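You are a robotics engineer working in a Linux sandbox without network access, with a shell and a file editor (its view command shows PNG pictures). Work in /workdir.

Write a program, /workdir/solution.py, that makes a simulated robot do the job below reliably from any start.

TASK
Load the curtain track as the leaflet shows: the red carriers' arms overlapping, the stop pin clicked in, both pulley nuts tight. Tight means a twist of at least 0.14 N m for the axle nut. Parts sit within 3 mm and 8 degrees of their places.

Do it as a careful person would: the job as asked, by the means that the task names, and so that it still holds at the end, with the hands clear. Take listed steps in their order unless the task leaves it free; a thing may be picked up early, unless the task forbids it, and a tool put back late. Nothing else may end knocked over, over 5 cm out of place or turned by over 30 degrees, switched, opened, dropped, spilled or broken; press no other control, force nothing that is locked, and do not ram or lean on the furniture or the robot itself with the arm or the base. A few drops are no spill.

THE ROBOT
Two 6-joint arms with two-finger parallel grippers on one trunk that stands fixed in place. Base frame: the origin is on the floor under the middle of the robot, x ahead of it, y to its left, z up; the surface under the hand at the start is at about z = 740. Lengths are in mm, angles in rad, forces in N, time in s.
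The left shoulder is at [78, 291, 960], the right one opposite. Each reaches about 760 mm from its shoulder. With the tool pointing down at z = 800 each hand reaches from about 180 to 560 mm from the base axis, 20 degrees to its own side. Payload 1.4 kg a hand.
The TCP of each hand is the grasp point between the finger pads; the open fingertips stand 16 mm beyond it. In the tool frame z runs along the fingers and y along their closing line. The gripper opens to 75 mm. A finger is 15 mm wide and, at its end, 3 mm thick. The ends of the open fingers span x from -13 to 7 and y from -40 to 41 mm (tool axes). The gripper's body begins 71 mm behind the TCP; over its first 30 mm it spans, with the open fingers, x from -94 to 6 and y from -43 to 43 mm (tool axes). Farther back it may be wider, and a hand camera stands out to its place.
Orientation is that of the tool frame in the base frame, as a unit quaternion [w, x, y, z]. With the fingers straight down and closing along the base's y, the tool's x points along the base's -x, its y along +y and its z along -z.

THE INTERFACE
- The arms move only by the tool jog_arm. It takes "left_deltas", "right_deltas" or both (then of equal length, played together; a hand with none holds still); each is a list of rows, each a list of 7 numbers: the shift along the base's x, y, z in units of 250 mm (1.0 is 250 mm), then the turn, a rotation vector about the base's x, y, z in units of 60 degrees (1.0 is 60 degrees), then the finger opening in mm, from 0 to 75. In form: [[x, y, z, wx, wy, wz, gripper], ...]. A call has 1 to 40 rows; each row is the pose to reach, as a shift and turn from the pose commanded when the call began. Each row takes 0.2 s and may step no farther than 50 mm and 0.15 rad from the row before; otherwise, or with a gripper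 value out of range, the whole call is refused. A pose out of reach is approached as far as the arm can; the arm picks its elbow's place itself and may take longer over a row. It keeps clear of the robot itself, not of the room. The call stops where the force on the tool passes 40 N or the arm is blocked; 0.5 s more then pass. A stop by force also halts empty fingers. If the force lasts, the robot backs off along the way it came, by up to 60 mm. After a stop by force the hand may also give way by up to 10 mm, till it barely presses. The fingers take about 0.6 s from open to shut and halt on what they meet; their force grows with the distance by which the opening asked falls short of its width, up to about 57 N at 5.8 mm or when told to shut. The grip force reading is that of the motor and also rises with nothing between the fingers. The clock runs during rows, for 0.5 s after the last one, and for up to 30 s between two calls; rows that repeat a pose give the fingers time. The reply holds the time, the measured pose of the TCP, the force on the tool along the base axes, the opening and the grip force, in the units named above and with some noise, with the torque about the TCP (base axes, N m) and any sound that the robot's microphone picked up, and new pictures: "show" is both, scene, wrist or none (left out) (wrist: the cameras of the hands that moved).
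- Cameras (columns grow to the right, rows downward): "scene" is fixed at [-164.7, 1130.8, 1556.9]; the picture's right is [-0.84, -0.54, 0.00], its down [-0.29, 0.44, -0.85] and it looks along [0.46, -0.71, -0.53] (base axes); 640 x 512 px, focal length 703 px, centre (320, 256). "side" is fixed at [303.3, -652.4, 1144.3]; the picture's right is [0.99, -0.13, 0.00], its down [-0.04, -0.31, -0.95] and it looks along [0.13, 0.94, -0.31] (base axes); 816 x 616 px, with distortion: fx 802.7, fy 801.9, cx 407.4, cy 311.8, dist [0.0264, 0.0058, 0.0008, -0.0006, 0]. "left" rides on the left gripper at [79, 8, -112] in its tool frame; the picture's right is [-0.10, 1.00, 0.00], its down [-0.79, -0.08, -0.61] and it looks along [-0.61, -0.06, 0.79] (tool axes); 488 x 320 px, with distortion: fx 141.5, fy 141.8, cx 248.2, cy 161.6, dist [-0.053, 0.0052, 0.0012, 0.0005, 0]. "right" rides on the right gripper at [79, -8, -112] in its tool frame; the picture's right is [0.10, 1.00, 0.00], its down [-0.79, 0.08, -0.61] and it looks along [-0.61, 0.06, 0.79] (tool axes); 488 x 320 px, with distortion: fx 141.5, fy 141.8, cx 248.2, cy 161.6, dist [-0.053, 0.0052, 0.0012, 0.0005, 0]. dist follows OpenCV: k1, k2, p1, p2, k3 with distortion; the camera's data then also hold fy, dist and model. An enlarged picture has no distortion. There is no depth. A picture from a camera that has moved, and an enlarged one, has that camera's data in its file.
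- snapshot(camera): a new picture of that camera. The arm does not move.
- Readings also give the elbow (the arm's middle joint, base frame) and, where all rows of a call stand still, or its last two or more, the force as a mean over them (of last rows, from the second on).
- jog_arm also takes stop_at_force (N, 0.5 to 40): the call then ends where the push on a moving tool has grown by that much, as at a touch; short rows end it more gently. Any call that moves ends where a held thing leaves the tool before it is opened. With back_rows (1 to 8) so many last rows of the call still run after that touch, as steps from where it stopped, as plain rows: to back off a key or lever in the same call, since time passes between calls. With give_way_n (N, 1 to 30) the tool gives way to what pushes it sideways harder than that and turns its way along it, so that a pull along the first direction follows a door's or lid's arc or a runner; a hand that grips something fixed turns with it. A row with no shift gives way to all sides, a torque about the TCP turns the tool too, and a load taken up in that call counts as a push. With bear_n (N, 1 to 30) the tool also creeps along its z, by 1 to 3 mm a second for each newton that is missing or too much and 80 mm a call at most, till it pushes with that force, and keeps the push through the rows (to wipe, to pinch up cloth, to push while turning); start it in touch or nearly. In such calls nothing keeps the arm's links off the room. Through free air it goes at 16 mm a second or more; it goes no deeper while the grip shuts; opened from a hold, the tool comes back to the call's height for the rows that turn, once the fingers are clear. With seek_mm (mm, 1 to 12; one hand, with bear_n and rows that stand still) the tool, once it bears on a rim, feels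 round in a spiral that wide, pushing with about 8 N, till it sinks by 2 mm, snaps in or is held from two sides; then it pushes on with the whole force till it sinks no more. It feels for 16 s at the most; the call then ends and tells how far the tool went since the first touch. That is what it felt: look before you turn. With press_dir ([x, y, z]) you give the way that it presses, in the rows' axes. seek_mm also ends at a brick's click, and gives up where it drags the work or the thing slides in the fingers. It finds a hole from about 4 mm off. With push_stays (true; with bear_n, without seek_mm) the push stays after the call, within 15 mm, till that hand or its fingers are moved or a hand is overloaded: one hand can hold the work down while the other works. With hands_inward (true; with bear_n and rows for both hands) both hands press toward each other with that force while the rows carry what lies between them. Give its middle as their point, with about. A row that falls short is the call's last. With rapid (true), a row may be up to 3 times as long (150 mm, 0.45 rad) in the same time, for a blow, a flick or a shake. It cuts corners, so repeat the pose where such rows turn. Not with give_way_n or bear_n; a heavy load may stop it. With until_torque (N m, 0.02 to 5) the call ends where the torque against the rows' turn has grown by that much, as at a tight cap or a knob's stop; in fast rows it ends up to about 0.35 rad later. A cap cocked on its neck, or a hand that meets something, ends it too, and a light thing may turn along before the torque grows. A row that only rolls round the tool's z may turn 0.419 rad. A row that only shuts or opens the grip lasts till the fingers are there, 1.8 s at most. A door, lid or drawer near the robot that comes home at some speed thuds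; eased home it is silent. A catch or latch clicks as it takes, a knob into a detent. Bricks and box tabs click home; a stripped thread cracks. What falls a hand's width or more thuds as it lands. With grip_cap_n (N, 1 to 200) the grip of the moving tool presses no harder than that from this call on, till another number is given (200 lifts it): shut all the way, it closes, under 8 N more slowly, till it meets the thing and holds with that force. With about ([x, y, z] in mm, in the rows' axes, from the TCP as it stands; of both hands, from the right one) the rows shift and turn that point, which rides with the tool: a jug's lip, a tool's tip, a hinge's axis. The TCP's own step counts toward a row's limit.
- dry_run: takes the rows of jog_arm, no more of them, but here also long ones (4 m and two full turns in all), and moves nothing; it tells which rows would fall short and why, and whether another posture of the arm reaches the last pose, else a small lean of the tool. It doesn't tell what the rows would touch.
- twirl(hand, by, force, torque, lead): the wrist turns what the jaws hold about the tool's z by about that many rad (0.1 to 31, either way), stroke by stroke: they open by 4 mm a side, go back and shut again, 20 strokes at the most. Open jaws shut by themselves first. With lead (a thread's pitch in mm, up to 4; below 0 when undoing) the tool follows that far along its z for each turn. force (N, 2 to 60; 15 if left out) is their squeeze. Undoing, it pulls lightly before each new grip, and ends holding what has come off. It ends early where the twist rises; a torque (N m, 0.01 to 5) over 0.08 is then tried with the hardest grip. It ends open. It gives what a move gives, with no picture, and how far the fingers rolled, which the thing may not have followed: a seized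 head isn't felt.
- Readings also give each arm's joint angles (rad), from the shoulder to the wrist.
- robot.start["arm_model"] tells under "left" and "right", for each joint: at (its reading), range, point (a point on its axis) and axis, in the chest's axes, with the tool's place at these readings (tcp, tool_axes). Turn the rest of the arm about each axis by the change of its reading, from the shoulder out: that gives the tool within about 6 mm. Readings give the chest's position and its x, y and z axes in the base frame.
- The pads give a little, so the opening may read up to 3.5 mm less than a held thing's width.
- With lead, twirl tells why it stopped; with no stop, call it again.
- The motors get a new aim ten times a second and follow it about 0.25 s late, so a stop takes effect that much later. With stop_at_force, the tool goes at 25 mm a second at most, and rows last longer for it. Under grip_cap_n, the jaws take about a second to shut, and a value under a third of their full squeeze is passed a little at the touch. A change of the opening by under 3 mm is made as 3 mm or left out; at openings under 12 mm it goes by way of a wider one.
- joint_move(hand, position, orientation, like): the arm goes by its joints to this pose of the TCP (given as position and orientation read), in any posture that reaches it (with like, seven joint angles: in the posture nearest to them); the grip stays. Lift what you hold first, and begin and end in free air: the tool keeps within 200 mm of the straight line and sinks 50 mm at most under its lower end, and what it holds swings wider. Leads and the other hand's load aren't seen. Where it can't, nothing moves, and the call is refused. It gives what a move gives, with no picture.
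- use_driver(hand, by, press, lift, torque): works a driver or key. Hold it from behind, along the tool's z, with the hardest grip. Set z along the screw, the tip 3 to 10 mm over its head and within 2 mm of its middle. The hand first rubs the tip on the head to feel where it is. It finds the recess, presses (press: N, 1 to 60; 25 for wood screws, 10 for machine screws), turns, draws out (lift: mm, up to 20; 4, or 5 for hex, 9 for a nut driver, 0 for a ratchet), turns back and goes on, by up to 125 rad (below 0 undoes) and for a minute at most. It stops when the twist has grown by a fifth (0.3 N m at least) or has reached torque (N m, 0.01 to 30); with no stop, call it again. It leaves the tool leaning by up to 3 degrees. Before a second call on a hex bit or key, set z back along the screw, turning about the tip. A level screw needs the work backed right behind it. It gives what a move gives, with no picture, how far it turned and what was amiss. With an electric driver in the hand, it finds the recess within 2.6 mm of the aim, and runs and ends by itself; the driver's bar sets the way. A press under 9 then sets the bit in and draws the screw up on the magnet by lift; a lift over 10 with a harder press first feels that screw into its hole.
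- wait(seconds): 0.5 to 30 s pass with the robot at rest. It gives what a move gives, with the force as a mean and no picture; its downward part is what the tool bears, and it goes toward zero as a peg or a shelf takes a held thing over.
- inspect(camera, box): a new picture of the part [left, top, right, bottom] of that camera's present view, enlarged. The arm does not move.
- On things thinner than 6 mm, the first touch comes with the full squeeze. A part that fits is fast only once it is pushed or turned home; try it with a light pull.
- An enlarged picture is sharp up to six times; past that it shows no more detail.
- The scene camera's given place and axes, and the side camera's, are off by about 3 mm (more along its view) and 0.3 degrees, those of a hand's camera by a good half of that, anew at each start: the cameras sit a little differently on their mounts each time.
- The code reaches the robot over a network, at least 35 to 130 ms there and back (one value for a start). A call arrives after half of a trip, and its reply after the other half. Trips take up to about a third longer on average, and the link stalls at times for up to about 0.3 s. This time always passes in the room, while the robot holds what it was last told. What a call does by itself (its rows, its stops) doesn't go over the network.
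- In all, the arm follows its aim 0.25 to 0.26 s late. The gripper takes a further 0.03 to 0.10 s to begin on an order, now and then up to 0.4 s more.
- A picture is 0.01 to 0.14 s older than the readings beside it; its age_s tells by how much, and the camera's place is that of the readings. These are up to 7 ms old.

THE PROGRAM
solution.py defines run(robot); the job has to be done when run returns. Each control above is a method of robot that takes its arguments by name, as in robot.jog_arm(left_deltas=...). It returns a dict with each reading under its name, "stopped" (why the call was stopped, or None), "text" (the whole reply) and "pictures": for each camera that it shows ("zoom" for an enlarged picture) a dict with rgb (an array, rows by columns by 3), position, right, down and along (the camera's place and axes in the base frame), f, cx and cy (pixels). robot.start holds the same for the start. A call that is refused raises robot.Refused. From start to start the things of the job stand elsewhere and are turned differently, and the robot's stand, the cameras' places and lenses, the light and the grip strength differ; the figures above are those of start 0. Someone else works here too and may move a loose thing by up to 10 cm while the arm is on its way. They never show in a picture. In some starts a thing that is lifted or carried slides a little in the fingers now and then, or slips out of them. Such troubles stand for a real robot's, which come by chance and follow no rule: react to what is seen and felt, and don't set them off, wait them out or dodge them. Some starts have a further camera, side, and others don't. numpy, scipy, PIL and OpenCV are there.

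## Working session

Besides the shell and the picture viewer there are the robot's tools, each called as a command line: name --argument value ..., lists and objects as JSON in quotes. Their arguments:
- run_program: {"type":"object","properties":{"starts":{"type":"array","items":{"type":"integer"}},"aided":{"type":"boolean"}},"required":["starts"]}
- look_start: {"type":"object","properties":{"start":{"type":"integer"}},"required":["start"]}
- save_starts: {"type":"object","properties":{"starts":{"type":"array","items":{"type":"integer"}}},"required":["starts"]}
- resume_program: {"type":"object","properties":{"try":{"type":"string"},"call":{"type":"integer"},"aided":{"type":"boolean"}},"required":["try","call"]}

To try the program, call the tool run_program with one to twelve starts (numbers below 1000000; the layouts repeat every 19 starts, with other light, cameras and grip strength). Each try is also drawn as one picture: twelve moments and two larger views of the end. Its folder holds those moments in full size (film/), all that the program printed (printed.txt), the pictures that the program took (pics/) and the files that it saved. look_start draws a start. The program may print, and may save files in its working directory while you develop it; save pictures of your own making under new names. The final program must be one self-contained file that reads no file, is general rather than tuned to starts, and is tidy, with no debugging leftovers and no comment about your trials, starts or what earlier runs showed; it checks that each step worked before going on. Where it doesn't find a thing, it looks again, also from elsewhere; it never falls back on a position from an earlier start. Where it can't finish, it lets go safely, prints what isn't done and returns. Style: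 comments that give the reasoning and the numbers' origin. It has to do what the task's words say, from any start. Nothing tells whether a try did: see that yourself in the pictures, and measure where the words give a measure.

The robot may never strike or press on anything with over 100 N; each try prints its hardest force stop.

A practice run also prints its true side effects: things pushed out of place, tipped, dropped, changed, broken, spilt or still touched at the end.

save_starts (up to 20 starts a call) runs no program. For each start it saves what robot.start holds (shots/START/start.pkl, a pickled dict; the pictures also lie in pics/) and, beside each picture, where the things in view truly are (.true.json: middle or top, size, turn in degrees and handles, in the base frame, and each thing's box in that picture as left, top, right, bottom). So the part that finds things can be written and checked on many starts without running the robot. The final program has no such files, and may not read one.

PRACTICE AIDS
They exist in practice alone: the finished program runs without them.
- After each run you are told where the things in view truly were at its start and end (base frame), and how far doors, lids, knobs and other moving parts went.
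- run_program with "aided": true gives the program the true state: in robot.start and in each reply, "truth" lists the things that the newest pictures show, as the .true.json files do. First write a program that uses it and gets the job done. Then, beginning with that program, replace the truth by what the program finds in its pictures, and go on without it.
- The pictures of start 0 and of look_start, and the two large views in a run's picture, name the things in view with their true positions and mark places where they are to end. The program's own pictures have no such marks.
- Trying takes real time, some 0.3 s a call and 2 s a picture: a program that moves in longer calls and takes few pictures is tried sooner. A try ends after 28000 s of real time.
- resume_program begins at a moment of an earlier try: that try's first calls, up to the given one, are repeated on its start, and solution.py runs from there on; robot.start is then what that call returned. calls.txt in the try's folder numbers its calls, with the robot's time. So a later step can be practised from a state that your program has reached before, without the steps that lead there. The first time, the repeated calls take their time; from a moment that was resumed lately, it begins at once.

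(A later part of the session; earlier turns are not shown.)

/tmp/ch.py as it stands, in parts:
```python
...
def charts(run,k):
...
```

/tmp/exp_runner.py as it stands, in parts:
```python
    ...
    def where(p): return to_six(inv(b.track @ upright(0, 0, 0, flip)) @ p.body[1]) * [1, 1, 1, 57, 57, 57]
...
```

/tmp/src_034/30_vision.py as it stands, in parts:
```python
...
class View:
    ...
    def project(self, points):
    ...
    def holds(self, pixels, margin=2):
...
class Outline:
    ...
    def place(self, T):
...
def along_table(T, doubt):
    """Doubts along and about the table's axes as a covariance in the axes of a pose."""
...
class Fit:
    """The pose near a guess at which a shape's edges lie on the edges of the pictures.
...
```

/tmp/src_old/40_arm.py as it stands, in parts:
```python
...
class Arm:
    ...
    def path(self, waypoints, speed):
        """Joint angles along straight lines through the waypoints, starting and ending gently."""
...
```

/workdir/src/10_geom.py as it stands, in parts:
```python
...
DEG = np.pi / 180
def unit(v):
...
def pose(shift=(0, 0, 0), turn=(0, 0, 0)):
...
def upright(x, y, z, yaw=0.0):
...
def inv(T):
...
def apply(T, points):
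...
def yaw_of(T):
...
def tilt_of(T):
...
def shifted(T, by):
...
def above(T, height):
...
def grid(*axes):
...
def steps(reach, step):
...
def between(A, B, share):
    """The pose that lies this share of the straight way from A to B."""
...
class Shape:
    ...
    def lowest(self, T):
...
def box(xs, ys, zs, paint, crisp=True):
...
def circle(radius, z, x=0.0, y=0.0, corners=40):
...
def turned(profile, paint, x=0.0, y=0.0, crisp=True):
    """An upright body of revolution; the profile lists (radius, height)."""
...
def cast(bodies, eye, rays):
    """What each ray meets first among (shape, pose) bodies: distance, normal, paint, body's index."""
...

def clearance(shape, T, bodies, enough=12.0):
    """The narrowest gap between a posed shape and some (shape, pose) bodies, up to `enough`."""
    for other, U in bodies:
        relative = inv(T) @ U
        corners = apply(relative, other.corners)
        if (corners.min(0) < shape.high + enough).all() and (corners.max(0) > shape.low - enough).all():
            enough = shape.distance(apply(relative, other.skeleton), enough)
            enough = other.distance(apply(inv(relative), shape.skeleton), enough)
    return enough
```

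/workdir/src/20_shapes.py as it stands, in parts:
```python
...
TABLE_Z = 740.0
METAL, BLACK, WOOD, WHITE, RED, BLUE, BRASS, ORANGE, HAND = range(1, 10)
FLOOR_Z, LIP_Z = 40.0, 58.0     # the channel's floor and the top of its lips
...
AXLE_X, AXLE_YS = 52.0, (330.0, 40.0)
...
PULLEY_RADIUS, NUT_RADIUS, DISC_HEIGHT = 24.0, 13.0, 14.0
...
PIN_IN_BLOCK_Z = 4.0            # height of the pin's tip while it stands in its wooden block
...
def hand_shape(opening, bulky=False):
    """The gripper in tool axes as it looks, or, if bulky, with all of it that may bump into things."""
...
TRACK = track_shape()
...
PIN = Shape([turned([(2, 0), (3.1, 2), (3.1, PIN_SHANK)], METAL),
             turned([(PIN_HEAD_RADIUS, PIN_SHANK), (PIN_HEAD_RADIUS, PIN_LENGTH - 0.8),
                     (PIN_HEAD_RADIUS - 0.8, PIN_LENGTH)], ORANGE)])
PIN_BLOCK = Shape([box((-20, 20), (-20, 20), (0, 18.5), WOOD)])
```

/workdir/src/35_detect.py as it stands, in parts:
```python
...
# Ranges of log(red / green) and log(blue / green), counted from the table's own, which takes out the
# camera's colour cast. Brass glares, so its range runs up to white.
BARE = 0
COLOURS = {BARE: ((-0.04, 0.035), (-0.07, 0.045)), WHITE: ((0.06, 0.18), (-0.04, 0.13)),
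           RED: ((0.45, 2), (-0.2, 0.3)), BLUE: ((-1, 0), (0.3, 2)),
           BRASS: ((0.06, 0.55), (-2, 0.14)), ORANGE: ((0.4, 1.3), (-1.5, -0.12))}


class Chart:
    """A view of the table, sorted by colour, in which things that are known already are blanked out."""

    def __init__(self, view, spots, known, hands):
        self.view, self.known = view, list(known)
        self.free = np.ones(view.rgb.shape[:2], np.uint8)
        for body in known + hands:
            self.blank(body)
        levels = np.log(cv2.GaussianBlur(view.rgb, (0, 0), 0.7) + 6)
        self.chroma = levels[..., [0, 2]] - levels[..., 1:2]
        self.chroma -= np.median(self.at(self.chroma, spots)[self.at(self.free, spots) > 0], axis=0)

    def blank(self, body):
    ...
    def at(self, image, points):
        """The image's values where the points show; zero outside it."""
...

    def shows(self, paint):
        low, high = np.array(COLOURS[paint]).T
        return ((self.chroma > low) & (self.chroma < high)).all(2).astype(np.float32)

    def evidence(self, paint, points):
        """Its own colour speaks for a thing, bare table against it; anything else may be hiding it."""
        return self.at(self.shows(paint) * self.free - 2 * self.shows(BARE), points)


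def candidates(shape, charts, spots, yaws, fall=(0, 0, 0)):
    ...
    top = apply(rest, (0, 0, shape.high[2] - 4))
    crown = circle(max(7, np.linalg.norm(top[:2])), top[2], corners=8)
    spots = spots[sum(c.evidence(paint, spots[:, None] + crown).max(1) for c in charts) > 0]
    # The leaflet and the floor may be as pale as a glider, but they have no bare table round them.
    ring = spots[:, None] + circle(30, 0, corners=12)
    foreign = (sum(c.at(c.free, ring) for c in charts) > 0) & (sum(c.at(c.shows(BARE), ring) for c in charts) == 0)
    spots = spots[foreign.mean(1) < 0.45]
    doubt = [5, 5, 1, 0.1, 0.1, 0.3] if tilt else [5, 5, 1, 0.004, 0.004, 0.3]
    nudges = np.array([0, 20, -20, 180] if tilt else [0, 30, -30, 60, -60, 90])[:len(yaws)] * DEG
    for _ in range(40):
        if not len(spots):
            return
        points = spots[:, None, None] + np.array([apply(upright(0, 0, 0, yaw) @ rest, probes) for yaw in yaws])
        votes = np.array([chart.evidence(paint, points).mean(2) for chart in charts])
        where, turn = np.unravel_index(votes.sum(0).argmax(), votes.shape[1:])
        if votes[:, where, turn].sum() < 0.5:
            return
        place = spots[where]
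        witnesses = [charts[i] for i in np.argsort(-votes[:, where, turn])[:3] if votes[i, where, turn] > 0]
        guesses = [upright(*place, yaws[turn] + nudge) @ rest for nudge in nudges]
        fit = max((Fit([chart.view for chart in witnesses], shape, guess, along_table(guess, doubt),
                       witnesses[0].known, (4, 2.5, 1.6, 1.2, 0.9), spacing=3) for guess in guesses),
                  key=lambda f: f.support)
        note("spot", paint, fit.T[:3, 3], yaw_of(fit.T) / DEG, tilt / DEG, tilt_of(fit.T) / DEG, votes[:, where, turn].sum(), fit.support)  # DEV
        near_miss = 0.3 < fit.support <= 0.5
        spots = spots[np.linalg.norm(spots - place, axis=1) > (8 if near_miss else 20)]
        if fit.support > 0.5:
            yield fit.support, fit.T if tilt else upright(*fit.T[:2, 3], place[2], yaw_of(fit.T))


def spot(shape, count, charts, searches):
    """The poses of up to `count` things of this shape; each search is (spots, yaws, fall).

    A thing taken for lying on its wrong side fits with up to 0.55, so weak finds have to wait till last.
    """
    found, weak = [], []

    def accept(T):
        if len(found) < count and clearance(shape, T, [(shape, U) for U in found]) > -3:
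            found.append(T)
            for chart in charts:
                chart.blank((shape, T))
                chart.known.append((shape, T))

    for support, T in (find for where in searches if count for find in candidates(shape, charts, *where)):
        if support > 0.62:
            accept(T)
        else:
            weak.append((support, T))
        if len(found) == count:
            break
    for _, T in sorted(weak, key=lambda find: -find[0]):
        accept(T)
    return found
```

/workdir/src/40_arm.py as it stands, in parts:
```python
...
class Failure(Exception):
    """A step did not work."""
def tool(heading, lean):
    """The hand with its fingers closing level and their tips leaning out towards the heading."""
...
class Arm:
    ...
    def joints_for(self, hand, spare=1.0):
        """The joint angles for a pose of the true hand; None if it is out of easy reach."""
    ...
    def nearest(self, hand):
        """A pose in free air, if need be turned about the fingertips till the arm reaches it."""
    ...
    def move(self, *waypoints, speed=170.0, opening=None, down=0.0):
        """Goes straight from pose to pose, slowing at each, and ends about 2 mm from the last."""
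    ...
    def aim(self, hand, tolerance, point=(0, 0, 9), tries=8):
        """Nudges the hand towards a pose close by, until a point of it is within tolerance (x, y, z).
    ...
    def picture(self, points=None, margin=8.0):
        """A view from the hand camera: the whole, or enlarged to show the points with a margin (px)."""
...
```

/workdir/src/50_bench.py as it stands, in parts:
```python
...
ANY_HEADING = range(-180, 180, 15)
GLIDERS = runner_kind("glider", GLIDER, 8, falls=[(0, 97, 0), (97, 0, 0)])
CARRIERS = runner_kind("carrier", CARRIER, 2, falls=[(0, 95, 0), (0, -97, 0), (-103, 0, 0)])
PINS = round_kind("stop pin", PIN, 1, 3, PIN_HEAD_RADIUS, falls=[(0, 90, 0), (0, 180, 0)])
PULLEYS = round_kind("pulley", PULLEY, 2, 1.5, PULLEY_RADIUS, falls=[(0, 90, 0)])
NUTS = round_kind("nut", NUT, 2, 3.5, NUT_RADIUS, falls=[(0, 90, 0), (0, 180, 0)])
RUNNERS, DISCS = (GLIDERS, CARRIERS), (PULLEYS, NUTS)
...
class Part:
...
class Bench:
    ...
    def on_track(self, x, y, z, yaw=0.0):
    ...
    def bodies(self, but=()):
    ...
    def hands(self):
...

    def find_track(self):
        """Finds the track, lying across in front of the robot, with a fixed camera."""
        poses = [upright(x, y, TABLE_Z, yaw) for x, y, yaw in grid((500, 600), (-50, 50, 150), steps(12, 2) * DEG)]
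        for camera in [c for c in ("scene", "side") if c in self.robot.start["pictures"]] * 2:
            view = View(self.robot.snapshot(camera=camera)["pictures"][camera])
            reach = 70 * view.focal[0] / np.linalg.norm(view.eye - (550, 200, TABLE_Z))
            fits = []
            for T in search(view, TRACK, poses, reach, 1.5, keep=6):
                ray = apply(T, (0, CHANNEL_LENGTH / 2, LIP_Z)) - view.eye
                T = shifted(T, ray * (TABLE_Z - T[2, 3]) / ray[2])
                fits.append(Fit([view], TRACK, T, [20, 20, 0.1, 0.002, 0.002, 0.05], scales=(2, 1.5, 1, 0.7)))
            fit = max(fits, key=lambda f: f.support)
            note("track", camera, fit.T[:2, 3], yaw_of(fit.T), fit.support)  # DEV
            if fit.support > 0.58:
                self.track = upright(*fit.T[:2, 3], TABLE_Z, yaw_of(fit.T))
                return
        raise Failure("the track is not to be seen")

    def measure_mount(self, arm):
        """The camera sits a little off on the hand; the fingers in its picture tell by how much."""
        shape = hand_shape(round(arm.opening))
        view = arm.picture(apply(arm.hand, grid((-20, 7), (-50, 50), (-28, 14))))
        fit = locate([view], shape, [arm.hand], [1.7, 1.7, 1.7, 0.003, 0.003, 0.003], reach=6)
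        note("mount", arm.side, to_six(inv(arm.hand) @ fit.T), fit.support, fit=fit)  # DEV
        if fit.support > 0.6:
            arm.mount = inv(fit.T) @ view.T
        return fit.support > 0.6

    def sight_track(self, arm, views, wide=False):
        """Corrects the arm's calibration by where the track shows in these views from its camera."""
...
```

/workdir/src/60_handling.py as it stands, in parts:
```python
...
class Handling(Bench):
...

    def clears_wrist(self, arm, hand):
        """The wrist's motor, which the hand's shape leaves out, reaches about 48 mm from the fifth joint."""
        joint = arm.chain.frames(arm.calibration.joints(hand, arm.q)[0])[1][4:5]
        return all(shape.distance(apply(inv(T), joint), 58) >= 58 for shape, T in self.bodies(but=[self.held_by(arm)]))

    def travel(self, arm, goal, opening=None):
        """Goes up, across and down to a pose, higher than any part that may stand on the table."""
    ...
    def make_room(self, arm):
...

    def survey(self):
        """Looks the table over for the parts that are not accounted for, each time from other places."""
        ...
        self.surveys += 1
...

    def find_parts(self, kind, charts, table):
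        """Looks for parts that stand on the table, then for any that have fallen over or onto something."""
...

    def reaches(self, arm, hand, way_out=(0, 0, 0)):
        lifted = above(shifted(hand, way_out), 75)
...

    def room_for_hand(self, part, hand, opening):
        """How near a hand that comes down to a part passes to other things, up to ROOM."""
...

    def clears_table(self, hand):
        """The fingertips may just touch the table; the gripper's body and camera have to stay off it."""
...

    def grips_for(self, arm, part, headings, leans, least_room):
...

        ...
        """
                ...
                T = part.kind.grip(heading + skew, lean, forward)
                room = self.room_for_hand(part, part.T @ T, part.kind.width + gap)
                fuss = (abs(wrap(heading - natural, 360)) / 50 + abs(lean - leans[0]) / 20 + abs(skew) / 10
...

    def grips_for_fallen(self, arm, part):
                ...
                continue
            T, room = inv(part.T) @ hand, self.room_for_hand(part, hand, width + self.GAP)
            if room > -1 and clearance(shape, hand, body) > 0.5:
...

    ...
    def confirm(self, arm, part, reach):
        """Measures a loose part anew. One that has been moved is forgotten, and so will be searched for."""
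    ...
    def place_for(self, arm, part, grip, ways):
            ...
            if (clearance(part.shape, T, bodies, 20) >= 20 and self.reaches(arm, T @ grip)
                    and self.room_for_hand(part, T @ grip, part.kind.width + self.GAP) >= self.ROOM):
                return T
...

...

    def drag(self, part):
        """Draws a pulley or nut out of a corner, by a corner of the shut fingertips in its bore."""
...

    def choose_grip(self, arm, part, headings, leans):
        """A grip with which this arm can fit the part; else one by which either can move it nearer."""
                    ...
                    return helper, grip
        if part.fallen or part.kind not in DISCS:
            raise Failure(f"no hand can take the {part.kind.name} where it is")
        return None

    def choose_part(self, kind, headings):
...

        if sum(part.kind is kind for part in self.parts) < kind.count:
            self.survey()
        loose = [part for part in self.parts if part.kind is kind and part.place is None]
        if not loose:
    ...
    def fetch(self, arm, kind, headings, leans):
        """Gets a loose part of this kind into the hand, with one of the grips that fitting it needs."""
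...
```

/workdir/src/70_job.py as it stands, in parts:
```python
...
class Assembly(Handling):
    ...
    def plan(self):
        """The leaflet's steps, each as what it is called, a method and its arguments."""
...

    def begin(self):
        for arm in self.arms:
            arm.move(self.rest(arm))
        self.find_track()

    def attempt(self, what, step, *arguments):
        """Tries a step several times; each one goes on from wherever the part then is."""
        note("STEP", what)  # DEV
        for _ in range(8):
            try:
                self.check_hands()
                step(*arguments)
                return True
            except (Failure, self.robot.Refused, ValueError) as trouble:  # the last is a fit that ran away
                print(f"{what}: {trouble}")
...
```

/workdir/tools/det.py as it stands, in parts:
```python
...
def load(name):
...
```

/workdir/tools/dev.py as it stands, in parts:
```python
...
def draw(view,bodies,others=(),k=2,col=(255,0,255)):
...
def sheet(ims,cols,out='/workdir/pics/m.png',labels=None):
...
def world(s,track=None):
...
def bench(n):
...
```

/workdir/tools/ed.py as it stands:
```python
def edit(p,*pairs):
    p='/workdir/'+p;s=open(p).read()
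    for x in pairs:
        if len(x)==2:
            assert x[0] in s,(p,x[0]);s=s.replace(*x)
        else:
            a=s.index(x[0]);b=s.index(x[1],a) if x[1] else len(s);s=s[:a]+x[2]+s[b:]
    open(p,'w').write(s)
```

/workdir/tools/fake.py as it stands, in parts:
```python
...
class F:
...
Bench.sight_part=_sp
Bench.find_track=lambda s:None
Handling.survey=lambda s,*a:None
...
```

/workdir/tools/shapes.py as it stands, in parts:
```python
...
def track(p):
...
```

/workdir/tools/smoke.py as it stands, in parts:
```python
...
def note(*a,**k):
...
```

View /workdir/pics/m.png

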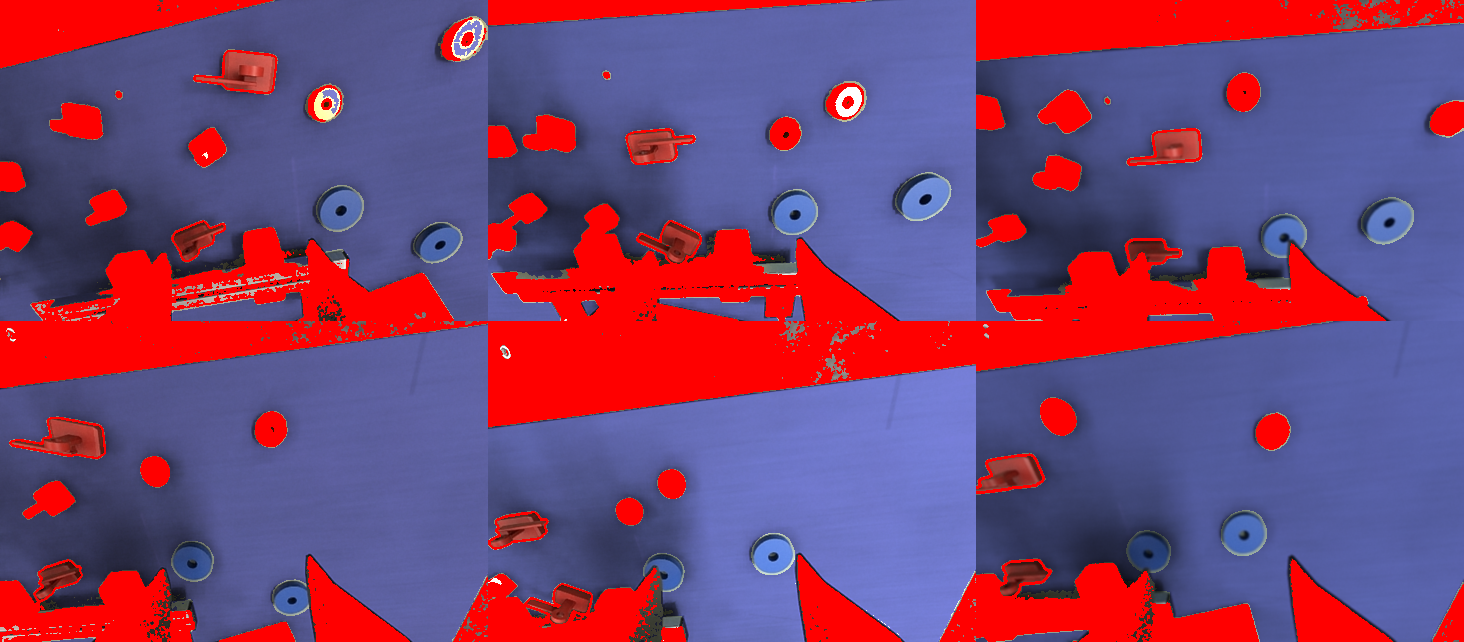

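```bash
cd /workdir && export OMP_NUM_THREADS=1 && cat > /tmp/e3.py <<'EOF'
import sys; sys.path.insert(0,'tools')
from ed import edit
edit('src/35_detect.py',
("camera's colour cast. Brass glares, so its range runs up to white.","camera's colour cast."),
("BRASS: ((0.06, 0.55), (-2, 0.14))","BRASS: ((0.06, 0.55), (-2, -0.25))"),
('''        levels = np.log(cv2.GaussianBlur(view.rgb, (0, 0), 0.7) + 6)
''','''        self.glare = view.rgb[..., :2].min(2) > 235  # overexposed, and so of no telling colour
        levels = np.log(cv2.GaussianBlur(view.rgb, (0, 0), 0.7) + 6)
'''),
('''        return ((self.chroma > low) & (self.chroma < high)).all(2).astype(np.float32)
''','''        within = ((self.chroma > low) & (self.chroma < high)).all(2)
        return np.where(self.glare, paint in (BRASS, WHITE), within).astype(np.float32)
'''),
('''[0, 20, -20, 180] if tilt else [0, 30, -30, 60, -60, 90])[:len(yaws)] * DEG''','''[0, 20, -20, 180] if tilt else range(0, 360, 30))[:(len(yaws) + 1) // 2] * DEG'''),
('''        fit = max((Fit([chart.view''','''        note("spot"''','''        fits = [Fit([chart.view for chart in witnesses], shape, guess, along_table(guess, doubt), known,
                    (4, 2.5, 1.6, 1.2, 0.9), spacing=3) for guess in guesses]
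        fit = max(fits, key=lambda f: f.support * (f.support > 0.3 and clearance(shape, f.T, known, 0) > -3))
'''),
('''        place = spots[where]
''','''        place, known = spots[where], charts[0].known
'''),
('''        near_miss = 0.3 < fit.support <= 0.5
''','''        near_miss = 0.3 < fit.support <= SURE
'''),
('''        if support > 0.62:''','''        if support > SURE:'''),
('''class Chart:''','''SURE = 0.62  # support of a fit that needs no second thought; chance fits reach about 0.45


class Chart:'''),
('''(-1.5, -0.12))}


SURE''','''(-1.5, -0.12))}
SURE'''))
edit('src/20_shapes.py',
('''PIN_BLOCK = Shape([box((-20, 20), (-20, 20), (0, 18.5), WOOD)])''','''PIN_BLOCK = Shape([box((-20, 20), (-20, 20), (0, 18.5), WOOD)])
PIN_IN_BLOCK = Shape([turned([(20, 0), (20, PIN_BLOCK.high[2] - PIN_IN_BLOCK_Z)], WOOD, crisp=False), *PIN.solids])'''))
edit('src/60_handling.py',
('    def find_parts(','    def reaches(','''    def find_parts(self, kind, charts, table, thorough):
        """Looks for parts that stand on the table and, if thorough, for any that have fallen over or onto something."""
        around = np.array(ANY_HEADING) * DEG
        yaws = {GLIDERS: around[6:18], CARRIERS: around}.get(kind, [0])
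        shape, searches = kind.shape, [(table, yaws)]
        if kind is PINS and not self.blocks:  # the kit comes with the pin standing in a block
            shape, searches = PIN_IN_BLOCK, [(table + (0, 0, PIN_IN_BLOCK_Z), yaws)]
        elif thorough:
            sky = table.mean(0) + (0, 0, 1e5)
            rays = unit(table - sky)
            depth = cast(self.bodies(but=[p for p in self.parts if p.kind is not PULLEYS]), sky, rays)[0]
            searches += [(table, around if np.linalg.norm(fall) < 3 else [0], fall) for fall in kind.falls]
            searches.append(((sky + rays * depth[:, None])[depth < 1e6], yaws))
        for T in spot(shape, self.missing(kind), charts, searches):
            part = Part(kind, T)
            self.parts.append(part)
            if kind is PINS and not part.fallen and not part.perched:
                self.blocks = self.blocks or [(PIN_BLOCK, upright(*T[:2, 3], TABLE_Z, yaw_of(self.track)))]
                T[2, 3] = TABLE_Z + PIN_IN_BLOCK_Z * (clearance(PIN, T, self.blocks) < 0)
                for chart in charts:
                    chart.blank(self.blocks[0])

'''),
('''    def clears_wrist(''','''    def missing(self, kind):
        return kind.count - sum(part.kind is kind for part in self.parts)

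    def clears_wrist('''))
EOF
python /tmp/e3.py; cat > tools/det.sh <<'EOF'
#!/bin/bash
cd /workdir; export OMP_NUM_THREADS=1; L=($(ls /tmp/sv | sed 's/.pkl//')); n=${#L[@]}; (python tools/det.py ${L[@]:0:n/2} > /tmp/o1 2>&1 & python tools/det.py ${L[@]:n/2} > /tmp/o2 2>&1; wait); cat /tmp/o1 /tmp/o2 | cut -c1-150 | sed 's/ 15 wrong \[\]//; s/_start/_/'
EOF
chmod +x tools/det.sh; tools/det.sh
```

```text
026_40 2 14 wrong [] good 0.72/4 0.75/4 bad 0.43/4/0 0.41/4/0 5s
026_42 4 good 0.68/4 0.69/4 bad  3s
026_49 11 good 0.69/4 0.77/4 bad 0.37/4/0 0.23/4/0 5s
026_50 12 good 0.64/4 0.69/5 bad  3s
026_51 13 good 0.8/4 0.82/4 bad 0.38/7/0 4s
026_55 17 good 0.53/4 0.55/4 bad 0.36/4/0 0.35/4/0 13s
028_60 3 good 0.63/4 0.65/4 bad  4s
028_63 6 good 0.69/4 0.7/4 bad 0.36/4/0 0.34/4/0 5s
028_73 16 good 0.79/4 0.79/4 bad 0.35/7/0 4s
029_58 1 good 0.62/4 0.68/4 bad  4s
029_72 15 good 0.54/7 0.57/7 bad 0.2/7/0 5s
029_75 18 good 0.65/4 0.72/8 bad  4s
029_78 2 good 0.71/4 0.72/4 bad 0.38/4/0 0.37/4/0 6s
029_80 4 good 0.63/4 0.69/8 bad  3s
029_83 7 good 0.69/4 0.69/4 bad  4s
029_87 11 good 0.67/4 0.69/4 bad 0.32/4/0 0.15/4/0 5s
029_88 12 good 0.7/4 0.71/4 bad  3s
029_89 13 good 0.75/5 0.77/4 bad  4s
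029_93 17 good 0.51/4 0.52/4 bad 0.28/4/0 0.28/4/0 12s
034_57 0 good 0.69/4 0.71/4 bad 0.23/4/0 0.21/4/0 6s
034_62 5 good 0.7/4 0.73/4 bad  3s
034_65 8 good 0.69/4 0.71/8 bad 0.4/4/0 0.39/4/0 6s
034_66 9 good 0.6/4 0.67/4 bad 0.17/4/0 0.09/4/0 4s
034_67 10 good 0.75/4 0.8/4 bad  3s
034_71 14 good 0.76/4 0.78/4 bad 0.33/8/0 4s
035_100 5 good 0.72/4 0.74/8 bad  4s
035_101 6 good 0.74/4 0.74/7 bad 0.35/4/0 0.33/4/0 5s
035_102 7 good 0.56/4 0.57/4 bad 0.34/4/0 0.34/4/0 7s
035_103 8 good 0.61/4 0.61/4 bad 0.44/4/0 0.44/4/0 9s
035_104 9 good 0.59/4 0.63/5 bad 0.23/4/0 4s
035_105 10 good 0.72/5 0.74/5 bad  3s
035_106 11 good 0.68/4 0.7/4 bad 0.35/4/0 5s
035_107 12 good 0.59/4 0.59/4 bad 0.24/4/0 4s
035_108 13 good 0.74/4 0.76/4 bad  4s
035_109 14 good 0.67/4 0.7/4 bad 0.29/8/0 4s
035_111 16 good 0.66/7 0.72/4 bad  3s
```

```bash
cd /workdir && export OMP_NUM_THREADS=1 && cat > /tmp/d2.py <<'EOF'
import sys;sys.path.insert(0,'/workdir/tools')
from det import *
ims=[];L=[]
for name in sys.argv[1:]:
    s,b,C,table=load(name);N=[]
    dev.note=lambda *a,**k:N.append(a)
    for k in (PINS,CARRIERS,PULLEYS,GLIDERS,NUTS): b.find_parts(k,C,table,False)
    for sh,T in world(s,b.track):
        n=[x for x in N if x[1]==sh.solids[-1].paint and np.linalg.norm(x[2]-T[:3,3])<12]
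        if n and max(x[-1] for x in n)>.58: continue
        print(name,sh.solids[-1].paint,T[:2,3],[(round(x[-2],1),round(x[-1],2)) for x in n])
        if n: x=max(n,key=lambda x:x[-1]);T=upright(*x[2],x[3]*DEG)
        for i,c in enumerate(C):
            p=c.view.project(apply(T,(0,0,sh.high[2]/2)))
            if c.view.holds(p,-10):
                im=np.pad(draw(c.view,[(sh,T)],k=2),((120,120),(120,120),(0,0)));x,y=(p*2+120).astype(int);ims.append(im[y-85:y+85,x-85:x+85]);L.append('%s c%d'%(name[9:],i))
sheet(ims,8,labels=L)
EOF
python /tmp/d2.py 026_start40 029_start93 029_start72 026_start55 035_start102| sed 's/np.float..//g'
```

```text
026_start40 7 [371.02 473.99] [((1.2), (0.3))]
029_start93 4 [398.99 109.35] [((3.4), (0.52)), ((2.8), (0.52)), ((1.5), (0.52)), ((0.8), (0.51)), ((0.7), (0.55))]
029_start72 7 [403.29 541.95] [((1.8), (0.57)), ((1.4), (0.54)), ((0.6), (0.2))]
```

View /workdir/pics/m.png

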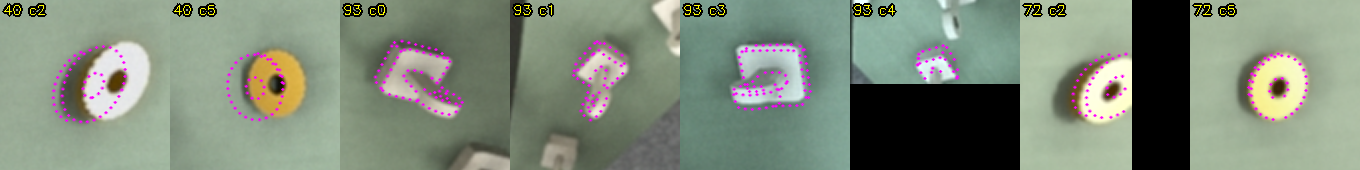

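```bash
cd /workdir && export OMP_NUM_THREADS=1 && cat > /tmp/e4.py <<'EOF'
import sys; sys.path.insert(0,'tools')
from ed import edit
edit('src/35_detect.py',
('''        self.glare = view.rgb[..., :2].min(2) > 235  # overexposed, and so of no telling colour
''',''),
('''        self.chroma -= np.median(self.at(self.chroma, spots)[self.at(self.free, spots) > 0], axis=0)
''','''        table = spots[self.at(self.free, spots) > 0]
        self.chroma -= np.median(self.at(self.chroma, table), axis=0)
        # Brass glares. It is then overexposed, or of no telling colour but paler than the table.
        light = view.rgb[..., :2].min(2)
        self.glare = (light > 235) | (light > 1.1 * np.median(self.at(light, table))) & self.coloured(WHITE)
'''),
('    def shows(','    def evidence(','''    def coloured(self, paint):
        low, high = np.array(COLOURS[paint]).T
        return ((self.chroma > low) & (self.chroma < high)).all(2)

    def shows(self, paint):
        return np.where(self.glare, paint in (BRASS, WHITE), self.coloured(paint)).astype(np.float32)

'''),
('''        note("spot"''','''def spot(''','''        # The views disagree by a millimetre or two, so each gets that much leeway to bear the fit out.
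        checks = [Fit([chart.view], shape, fit.T, [1.5] * 3 + [0.01] * 3, known, (1.6, 0.9), spacing=3)
                  for chart in witnesses]
        support = sum(check.support * check.count for check in checks) / (3 + sum(check.count for check in checks))
        note("spot", paint, fit.T[:3, 3], yaw_of(fit.T) / DEG, tilt / DEG, tilt_of(fit.T) / DEG, votes[:, where, turn].sum(), support)  # DEV
        spots = spots[np.linalg.norm(spots - place, axis=1) > (8 if 0.3 < support <= SURE else 20)]
        if support > 0.5:
            yield support, fit.T if tilt else upright(*fit.T[:2, 3], place[2], yaw_of(fit.T))


'''))
EOF
python /tmp/e4.py; tools/det.sh
```

```text
026_40 2 good 0.71/4 0.73/4 bad 0.43/4/0 0.41/4/0 6s
026_42 4 good 0.67/4 0.68/5 bad  3s
026_49 11 good 0.69/4 0.76/4 bad 0.35/4/0 0.31/7/0 6s
026_50 12 good 0.62/4 0.63/4 bad  4s
026_51 13 good 0.8/4 0.81/4 bad  5s
026_55 17 good 0.63/4 0.67/4 bad 0.38/4/0 0.31/4/0 5s
028_60 3 good 0.62/4 0.62/4 bad 0.14/4/0 0.13/4/0 4s
028_63 6 good 0.74/4 0.75/4 bad 0.39/4/0 0.36/7/0 5s
028_73 16 good 0.79/4 0.79/4 bad  4s
029_58 1 good 0.61/4 0.72/4 bad  4s
029_72 15 good 0.66/5 0.69/4 bad  4s
029_75 18 good 0.65/4 0.73/8 bad  4s
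029_78 2 good 0.74/4 0.75/4 bad 0.38/4/0 0.37/4/0 5s
029_80 4 good 0.67/8 0.73/4 bad  3s
029_83 7 good 0.68/4 0.69/8 bad  4s
029_87 11 good 0.67/4 0.67/4 bad 0.33/4/0 0.15/4/0 5s
029_88 12 good 0.69/4 0.72/4 bad  3s
029_89 13 good 0.76/4 0.78/4 bad  4s
029_93 17 good 0.7/8 0.71/4 bad 0.27/7/0 0.2/7/0 4s
034_57 0 good 0.75/4 0.77/4 bad 0.24/4/0 0.21/4/0 6s
034_62 5 good 0.79/4 0.79/4 bad  3s
034_65 8 good 0.7/4 0.71/8 bad 0.28/4/0 0.24/4/0 5s
034_66 9 good 0.6/4 0.67/4 bad 0.19/4/0 0.09/4/0 4s
034_67 10 good 0.75/4 0.79/5 bad  3s
034_71 14 good 0.76/4 0.78/4 bad 0.36/8/0 4s
035_100 5 good 0.7/8 0.8/4 bad  3s
035_101 6 good 0.73/4 0.77/4 bad 0.36/4/0 0.32/4/0 4s
035_102 7 good 0.55/4 0.55/4 bad 0.34/4/0 0.32/4/0 7s
035_103 8 good 0.73/4 0.73/8 bad 0.44/4/0 0.43/4/0 6s
035_104 9 good 0.59/4 0.63/5 bad 0.21/4/0 4s
035_105 10 good 0.73/5 0.75/5 bad  3s
035_106 11 good 0.65/4 0.7/4 bad 0.35/4/0 5s
035_107 12 good 0.59/4 0.6/4 bad 0.25/4/0 4s
035_108 13 good 0.77/4 0.78/4 bad  4s
035_109 14 good 0.72/4 0.72/5 bad 0.32/8/0 4s
035_111 16 good 0.71/4 0.73/4 bad  3s
```

```bash
cd /workdir && export OMP_NUM_THREADS=1 && cat > /tmp/e5.py <<'EOF'
import sys; sys.path.insert(0,'tools')
from ed import edit
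edit('src/60_handling.py',
('    def survey(','    def find_parts(','''    def survey(self, needed):
        """Looks the table over for the parts that are not accounted for, each time from other places.

        From the second time on it also looks under the track, and for fallen parts of the needed kind.
        """
        again, aside = self.surveys > 0, (0, -30, 30, -15, 15)[self.surveys % 5]
        self.surveys += 1
        # Each station: the arm, its y and z in the track's axes, its heading and its lean.
        stations = [(self.right, -160, 200, 0, 0), (self.right, -110, 140, 120, 0), (self.left, 260, 210, 0, 0),
                    (self.left, 90, 200, 0, 0), (self.left, 220, 150, -110, 0), (self.left, 440, 200, 0, 0)]
        stations += [(self.left, y, 90, 0, 45) for y in (500, 350, 200, 50) if again]
        table, charts = apply(self.track, grid(np.arange(-260, 120, 4), np.arange(-300, 620, 4), [0])), []
        for arm, y, z, heading, lean in stations:
            choices = [self.on_track(x, y + aside, z) @ tool(heading * DEG, lean * DEG)
                       for x in range(-30 if heading else -130, -300, -15)]
            station = next((T for T in choices if arm.joints_for(T) is not None), None)
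            if station is None:
                continue
            self.make_room(arm)
            self.travel(arm, station, opening=75)
            if not arm.calibrated:
                self.measure_mount(arm)
            below = upright(*(arm.hand @ arm.mount)[:2, 3], TABLE_Z, heading * DEG)
            field = apply(below, grid((220, 400) if lean else (-20, 270), (-170, 170), (0, 40)))
            views = [arm.picture(), arm.picture(field, margin=0)]
            if self.sight_track(arm, views, wide=not arm.calibrated):
                arm.calibrated = True
            if arm.calibrated:
                charts.append(Chart(views[1], table, self.bodies(), self.hands()))
        for kind in (PINS, CARRIERS, PULLEYS, GLIDERS, NUTS) if charts else ():
            self.find_parts(kind, charts, table, thorough=again and kind is needed)

'''),
('''        if sum(part.kind is kind for part in self.parts) < kind.count:
            self.survey()
''','''        if self.missing(kind):
            self.survey(kind)
'''))
edit('src/50_bench.py',
('''        """Finds the track, lying across in front of the robot, with a fixed camera."""''','''        """Looks for the track, lying across in front of the robot, with the fixed cameras."""'''),
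('''if c in self.robot.start["pictures"]] * 2:''','''if c in self.robot.start["pictures"]]:'''),
('''                fits.append(Fit([view], TRACK, T, [20, 20, 0.1, 0.002, 0.002, 0.05], scales=(2, 1.5, 1, 0.7)))''','''                fits.append(Fit([view], TRACK, T, [20, 20, 0.1, 0.002, 0.002, 0.05], scales=(2, 1.5, 1, 0.7)))'''),
('''            if fit.support > 0.58:
                self.track''','''    def measure_mount''','''            if fit.support > least:
                self.track = upright(*fit.T[:2, 3], TABLE_Z, yaw_of(fit.T))
                return True
        return False

'''),
('def find_track(self):','def find_track(self, least):'))
edit('src/70_job.py',
('    def begin(self):','    def attempt(','''    def begin(self):
        """Finds the track, moving the hands about if they hide it.

        In plain view it fits with 0.7 or more, by chance with 0.3; in the end a part of it will do.
        """
        for least, (back, inward, up) in product((0.6, 0.45), ((0, 0, 0), (0, 230, 0), (80, -120, 100))):
            for arm in self.arms:
                rest = self.rest(arm)
                arm.move(arm.nearest(shifted(rest, (-back, -inward * np.sign(rest[1, 3]), up))))
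            if self.find_track(least):
                return
        raise Failure("the track is not to be seen")

'''))
EOF
python /tmp/e5.py; sed -i 's/Bench.find_track=lambda s:None/Bench.find_track=lambda *a:True/' tools/fake.py; cat > /tmp/f4.py <<'EOF'
import sys;sys.path.insert(0,'/workdir/tools')
import fake
from fake import *
fake.CHECK=1
rng=np.random.default_rng(int(sys.argv[1]))
import io,contextlib
def setup(n,i):
    r=F(n);b=r.job=Assembly(r);b0=bench(n);b.track=b0.track;r.what='x';b.begin()
    P=sorted([p for p in b0.parts if p.kind is PULLEYS],key=lambda p:-p.T[1,3])+sorted([p for p in b0.parts if p.kind is NUTS],key=lambda p:-p.T[1,3])
    b.parts=list(P)
    for st in b.plan()[1:11]:
        p=Part(st[2],b.on_track(0,st[4],40,st[3][0]*DEG));p.place=st[4];b.parts.append(p)
    for j in range(i): P[j].place=AXLE_YS[j%2];P[j].T=b.on_track(AXLE_X,P[j].place,40 if j<2 else 55.5)
    return r,b,P[i]
if __name__=='__main__':
  ok=0
  for k in range(int(sys.argv[2])):
    n=rng.integers(19);r,b,p=setup(n,k%4)
    for _ in range(999):
        a=rng.uniform(0,6.28);T=shifted(p.T,rng.uniform(60,100)*np.array([np.cos(a),np.sin(a),0]))
        if clearance(p.shape,T,b.bodies(but=[p]))>3 and T[0,3]>350 and (T[0,3]<660 or T[1,3]>470): break
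    p.T=T;b.choose_part=lambda *a:p;t=time.time();o=io.StringIO()
    with contextlib.redirect_stdout(o):
        try: b.fetch(b.left,p.kind,ANY_HEADING,[38])
        except Failure as e: print(' FAIL',e)
    w=[x[1] for x in r.worst]
    if o.getvalue() or (w and min(w)<0): print(p.kind.name,apply(inv(b.track),T[:3,3])[:2].round(),' '.join(o.getvalue().split())[:120],min(w+[9]),'%.0fs'%(time.time()-t),flush=True)
    else: ok+=1
  print('plain',ok)
EOF
(timeout 550 python /tmp/f4.py 1 100 > /tmp/o1 2>&1 & timeout 550 python /tmp/f4.py 2 100 > /tmp/o2 2>&1; wait); cut -c1-170 /tmp/o1 /tmp/o2
```

```text
pulley [ 28. 356.] drag [604.66 401.81] -> [620.01 428.39] pass_on pulley [620.01 428.39] 7 -> [496.98 435.49] -8.9 16s
pulley [ 42. 352.] drag [619.16 397.61] -> [619.16 428.29] drag [619.16 428.29] -> [619.16 458.98] -11.5 20s
pulley [-19. 315.] drag [557.7 360.92] -> [531.12 376.26] -6.7 16s
pulley [ 92. 512.] pass_on pulley [668.74 557.82] -24 -> [446.98 510.49] 9 4s
pulley [ 22. 370.] drag [598.9 415.7] -> [598.88 446.38] -9.0 10s
pulley [ 62. 583.] pass_on pulley [639.11 628.19] 31 -> [496.99 510.49] 9 4s
pulley [  3. 364.] pass_on pulley [580.38 409.47] -13 -> [496.98 460.49] -4.5 6s
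pulley [ 22. 327.] drag [598.82 372.57] -> [583.48 399.14] pass_on pulley [583.48 399.14] -10 -> [496.98 435.49] -9.1 24s
plain 92
pulley [-16. 341.]  -2.2 2s
pulley [ 18. 388.] pass_on pulley [595.34 433.76] 17 -> [496.99 460.5 ] 9 6s
pulley [ 59. 369.] drag [636.25 414.93] -> [620.91 441.5 ] -6.9 11s
pulley [ -0. 345.]  -4.3 2s
pulley [ 43. 360.] drag [620.22 405.04] -> [620.22 435.72] pass_on pulley [620.22 435.72] -10 -> [496.98 435.49] -9.0 14s
pulley [ 29. 389.] pass_on pulley [606.34 434.04] 22 -> [496.99 485.49] 9 6s
plain 94
```

```bash
cd /workdir && export OMP_NUM_THREADS=1 && cat > /tmp/e6.py <<'EOF'
import sys; sys.path.insert(0,'tools')
from ed import edit
edit('src/10_geom.py',
('''def clearance(''','''def tops(bodies, spots):
    """The highest point of the bodies over each spot that they cover."""
    sky = spots.mean(0) + (0, 0, 1e5)
    rays = unit(spots - sky)
    depth = cast(bodies, sky, rays)[0]
    return (sky + rays * depth[:, None])[depth < 1e6]


def clearance('''))
edit('src/60_handling.py',
('''            sky = table.mean(0) + (0, 0, 1e5)
''','''        for T in spot(shape''','''            searches += [(table, around if np.linalg.norm(fall) < 3 else [0], fall) for fall in kind.falls]
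            searches.append((tops(self.bodies(but=[p for p in self.parts if p.kind is not PULLEYS]), table), yaws))
'''),
('    def room_for_hand(','    def clears_table(','''    def room_for_hand(self, part, hand, width, gap):
        """How near a hand that comes down to a part and shuts on it passes to other things, up to ROOM."""
        stages = [(width + gap, height) for height in (self.HOVER, 20, 10, 0)] + [(width, 0)]
        bodies = self.bodies(but=[part])
        return min(clearance(hand_shape(round(opening), True), above(hand, height), bodies, self.ROOM)
                   for opening, height in stages)

'''),
('part.T @ T, part.kind.width + gap)','part.T @ T, part.kind.width, gap)'),
('self.room_for_hand(part, hand, width + self.GAP)','self.room_for_hand(part, hand, width, self.GAP)'),
('T @ grip, part.kind.width + self.GAP)','T @ grip, part.kind.width, self.GAP)'),
('    def drag(','    def choose_grip(','''    def touches(self, part):
        """Where fingertips can drag a part, and how good their hold is: a disc's bore, or near the edges of its top."""
        top = tops([(part.shape, part.T)], part.T[:3, 3] + grid(steps(56, 1.5), steps(56, 1.5), [0]))
        inner = top[(np.linalg.norm(top - top[:, None], axis=2) < 3.3).sum(1) == 13]  # as many as lie within 3 mm
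        edges = [(inner[(inner @ way).argmax()], 0) for way in circle(1, 0, corners=12) if len(inner)]
        return edges + [(apply(part.T, (0, 0, DISC_HEIGHT - 4)), 8)] * (part.kind in DISCS and not part.fallen)

    def choose_drag(self, part):
        """The arm, the pose of its shut hand and the shift by which a part is best drawn into the open."""
        bodies, fingers, drags = self.bodies(but=[part]), hand_shape(0, True), []

        def gain(by):
            rubs = min(clearance(part.shape, shifted(part.T, share * by), bodies, 1) for share in (0.3, 0.6, 1))
            free = np.mean([clearance(part.shape, above(shifted(part.T, far * by), h), bodies, 20)
                            for far, h in product((1, 1.5), (0, FLOOR_Z - 7))])
            return 5 * rubs + 2 * free - 0.1 * by[0]

        pulls = sorted(((gain(by), by) for by in circle(30, 0, corners=12)), key=lambda pull: -pull[0])[:4]
        for (point, hold), heading, lean in product(self.touches(part), steps(90, 15), (42, 25)):
            hand = pose(point) @ tool(heading * DEG, lean * DEG) @ pose((-6, 0, -14))  # the tips' lower corner
            room = self.room_for_hand(part, hand, 0, 0)
            if room < 1.5 or clearance(fingers, above(hand, 8), [(part.shape, part.T)]) < 0:
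                continue
            for (merit, by), arm in product(pulls, self.arms):
                least = min(clearance(fingers, shifted(hand, share * by), bodies, room) for share in (0.3, 0.6, 1))
                if least >= 1.5 and self.reaches(arm, hand, by):
                    drags.append((merit + hold + 3 * least, arm, hand, by))
        if not drags:
            self.parts.remove(part)  # it may have been seen wrongly, and so will be searched for anew
            raise Failure(f"no hand can get at the {part.kind.name} where it is")
        return max(drags, key=lambda drag: drag[0])[1:]

    def drag(self, part):
        """Draws a part that cannot be gripped where it is along the table, with the fingertips pressed on it."""
        arm, hand, by = self.choose_drag(part)
        note("DRAG", arm.side, hand[:3, 3] - part.T[:3, 3], hand[:3, 2] * 10, by)  # DEV
        self.make_room(arm)
        self.travel(arm, above(hand, 2 * self.HOVER), opening=0)
        arm.move(above(hand, 20), speed=60)
        believed = part.T
        self.confirm(arm, part, reach=14)
        hand = shifted(hand, (part.T - believed)[:3, 3])
        arm.move(above(hand, 8), speed=30)
        arm.aim(above(hand, 8), (1.2, 1.2, 3))
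        arm.move(hand, speed=20, down=2)
        arm.move(shifted(hand, by), speed=20, down=3)
        part.T = shifted(part.T, (arm.hand - hand)[:3, 3] * (0.8, 0.8, 0))  # the tips may slip a little
        arm.move(above(arm.hand, self.HOVER), speed=60)
        arm.fingers(part.kind.width + self.GAP)
        self.confirm(arm, part, reach=25)

'''),
('''        if part.fallen or part.kind not in DISCS:
            raise Failure(f"no hand can take the {part.kind.name} where it is")
''',''))
EOF
python /tmp/e6.py; cat > /tmp/f5.py <<'EOF'
import sys;sys.path.insert(0,'/tmp')
from f4 import *
for xy in [(13,339),(40,369.5),(28,356),(42,352),(-19,315),(22,370),(3,364),(22,327),(-16,341),(59,369),(0,345),(43,360),(50,335),(5,318)][int(sys.argv[1])::2]:
    r,b,p=setup(7,1);p.T=b.on_track(*xy,0);b.choose_part=lambda *a:p;t=time.time();o=io.StringIO()
    dev.note=lambda *a,**k:print(a[1],*[x.round().astype(int) for x in a[2:]]) if a[0]=='DRAG' else 0
    with contextlib.redirect_stdout(o):
        try: b.fetch(b.left,p.kind,ANY_HEADING,[38])
        except Failure as e: print(' FAIL',e)
    print(xy,' '.join(o.getvalue().split())[:190],min([x[1] for x in r.worst]+[9]),'%.0fs'%(time.time()-t),flush=True)
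EOF
(timeout 550 python /tmp/f5.py 0 > /tmp/o1 2>&1 & timeout 550 python /tmp/f5.py 1 > /tmp/o2 2>&1; wait); cut -c1-220 /tmp/o1 /tmp/o2; cat /tmp/r2.py
```

```text
(13, 339) drag [590. 384.5] FAIL no hand can get at the pulley where it is 9 16s
(28, 356) drag [605. 401.5] left [-3 24 28] [ 5 -5 -7] [15 27 0] -> [617.27 422.76] drag [617.27 422.76] left [12 16 28] [ 6 -3 -7] [ 0 31 0] -> [617.27 447.31] -0.7 54s
(-19, 315) drag [558. 360.5] left [-19 18 28] [ 3 -6 -7] [-27 15 0] -> [536.74 372.77] -0.7 39s
(3, 364) pass_on pulley [580. 409.5] 0 -> [496.98 435.49] -4.6 12s
(-16, 341) pass_on pulley [561. 386.5] 0 -> [497. 410.5] 0.4 21s
(0, 345)  -6.0 18s
(50, 335) drag [627. 380.5] FAIL no hand can get at the pulley where it is 9 16s
(40, 369.5) drag [617. 415.] left [-17 20 28] [ 5 -5 -7] [15 27 0] -> [629.27 436.26] pass_on pulley [629.27 436.26] 0 -> [496.98 435.49] -0.7 39s
(42, 352) drag [619. 397.5] left [ 0 21 29] [ 4 1 -9] [ 0 31 0] -> [618.99 422.05] drag [618.99 422.05] left [ 0 0 25] [ 4 1 -9] [ 0 31 0] -> [618.98 446.59] -4.7 51s
(22, 370) drag [599. 415.5] left [13 17 28] [ 5 -5 -7] [ 0 31 0] -> [599. 440.05] pass_on pulley [599. 440.05] 0 -> [496.98 435.49] -0.7 44s
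(22, 327) drag [599. 372.5] FAIL no hand can get at the pulley where it is 9 25s
(59, 369) drag [636. 414.5] left [-4 23 28] [ 6 -3 -7] [ 0 31 0] -> [636. 439.05] pass_on pulley [636. 439.05] 0 -> [496.98 435.49] -0.7 35s
(43, 360) drag [620. 405.5] left [ 0 21 29] [ 4 1 -9] [ 0 31 0] -> [619.99 430.05] drag [619.99 430.05] left [ 0 0 25] [ 4 2 -9] [-15 27 0] -> [607.71 451.3 ] -4.1 50s
(5, 318) drag [582. 363.5] FAIL no hand can get at the pulley where it is 9 18s

def run(robot):
    job = restore("RUN", CALL, robot)
    for p in job.parts: p.shape = p.kind.shape
    STEPS
    for arm in job.arms: job.attempt("x", job.leave, arm)
```

```bash
cd /workdir && export OMP_NUM_THREADS=1 && cat > /tmp/e7.py <<'EOF'
import sys; sys.path.insert(0,'tools')
from ed import edit
edit('src/60_handling.py',
('    def room_for_hand(','    def clears_table(','''    def room_for_hand(self, part, hand, width, gap, way_out=(0, 0, 0)):
        """How near a hand passes to other things, up to ROOM, that comes down to a part, shuts and draws it out."""
        stages = [(width + gap, above(hand, height)) for height in (self.HOVER, 20, 10, 0)] + [(width, hand)]
        if np.any(way_out):
            out = shifted(hand, way_out)
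            stages += [(width, T) for T in (between(hand, out, 0.5), out, above(out, 15), above(out, 30))]
        bodies = self.bodies(but=[part])
        return min(clearance(hand_shape(round(opening), True), T, bodies, self.ROOM) for opening, T in stages)

'''),
('part.T @ T, part.kind.width, gap)','part.T @ T, part.kind.width, gap, way_out)'),
('self.room_for_hand(part, hand, width, self.GAP)','self.room_for_hand(part, hand, width, self.GAP, way_out)'),
('''        pulls = sorted(((gain(by)''','''        if not drags:''','''        pulls = sorted(((gain(by), by) for by in circle(30, 0, corners=12)), key=lambda pull: -pull[0])[:4]
        touches, body = self.touches(part), [(part.shape, part.T)]
        # Rolled onto their sides, the fingers are thin enough to reach a little way under the track.
        for heading, (lean, roll) in product(steps(90, 15), ((45, 0), (25, 0), (52, 90), (52, -90))):
            turn = tool(heading * DEG, lean * DEG) @ pose(turn=(0, 0, roll * DEG))
            corners = apply(turn, fingers.skeleton)
            tip = corners[corners[:, 2] < corners[:, 2].min() + 0.5].mean(0)
            for point, hold in touches:
                hand = shifted(turn, point - tip)
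                room = min(clearance(fingers, above(hand, height), bodies, self.ROOM) for height in (0, 5))
                if room < 1 or not self.clears_table(hand) or clearance(fingers, above(hand, 6), body) < 0:
                    continue
                for (merit, by), arm in product(pulls, self.arms):
                    merit += hold - abs(roll) / 10
                    if (not drags or merit + 3 * room > drags[-1][0]) and self.reaches(arm, hand, by):
                        least = min(room, self.room_for_hand(part, shifted(hand, by), 0, 0),
                                    clearance(fingers, above(shifted(hand, by / 2), 5), bodies))
                        if least >= 1 and (not drags or merit + 3 * least > drags[-1][0]):
                            drags.append((merit + 3 * least, arm, hand, by))
'''),
('''        return max(drags, key=lambda drag: drag[0])[1:]''','''        return drags[-1][1:]'''),
('''        self.travel(arm, above(hand, 2 * self.HOVER), opening=0)''','''        arm.move(hand, speed=20, down=2)''','''        self.travel(arm, above(shifted(hand, by), 20), opening=0)
        believed = part.T
        self.confirm(arm, part, reach=14)
        hand = shifted(hand, (part.T - believed)[:3, 3])
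        over = above(hand, 5 + max(0, apply(part.T, part.shape.corners)[:, 2].max() - hand_shape(0, True).lowest(hand)) * (not part.fallen and part.kind in DISCS))
        arm.move(shifted(over, by), over, speed=20)
        arm.aim(over, (1.2, 1.2, 2))
'''))
EOF
python /tmp/e7.py; (timeout 550 python /tmp/f5.py 0 > /tmp/o1 2>&1 & timeout 550 python /tmp/f5.py 1 > /tmp/o2 2>&1; wait); cut -c1-220 /tmp/o1 /tmp/o2
```

```text
(13, 339) drag [590. 384.5] FAIL no hand can get at the pulley where it is 9 15s
(28, 356) drag [605. 401.5] left [-4 25 29] [ 5 -5 -7] [15 27 0] -> [617.27 422.76] drag [617.27 422.76] left [ 0 0 26] [ 4 1 -9] [ 0 31 0] -> [617.26 447.31] -4.7 35s
(-19, 315) drag [558. 360.5] left [-15 22 29] [ 2 -7 -7] [-27 15 0] -> [536.74 372.77] 0.0 29s
(3, 364) drag [580. 409.5] left [-4 25 29] [ 5 -5 -7] [ 0 31 0] -> [579.99 434.04] 0.0 17s
(-16, 341) pass_on pulley [561. 386.5] 0 -> [497. 410.5] 0.4 17s
(0, 345) pass_on pulley [577. 390.5] 0 -> [497. 385.5] -0.9 17s
(50, 335) drag [627. 380.5] FAIL no hand can get at the pulley where it is 9 14s
(40, 369.5) drag [617. 415.] left [-17 20 29] [ 5 -5 -7] [15 27 0] -> [629.27 436.26] pass_on pulley [629.27 436.26] 0 -> [496.98 435.49] 0.0 24s
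(42, 352) drag [619. 397.5] left [ 0 21 30] [ 4 1 -9] [ 0 31 0] -> [618.99 422.05] drag [618.99 422.05] left [ 0 0 26] [ 4 1 -9] [ 0 31 0] -> [618.98 446.59] -4.7 36s
(22, 370) drag [599. 415.5] left [12 17 29] [ 5 -5 -7] [ 0 31 0] -> [599. 440.05] pass_on pulley [599. 440.05] 0 -> [496.98 435.49] 0.0 26s
(22, 327) drag [599. 372.5] FAIL no hand can get at the pulley where it is 9 14s
(59, 369) drag [636. 414.5] left [-17 20 29] [ 5 -5 -7] [ 0 31 0] -> [636. 439.05] pass_on pulley [636. 439.05] 0 -> [496.98 435.49] 0.0 24s
(43, 360) drag [620. 405.5] left [-4 25 29] [ 5 -5 -7] [ 0 31 0] -> [620. 430.05] drag [620. 430.05] left [-4 4 25] [ 5 -5 -7] [-15 27 0] -> [607.72 451.3 ] -3.0 34s
(5, 318) drag [582. 363.5] FAIL no hand can get at the pulley where it is 9 23s
```

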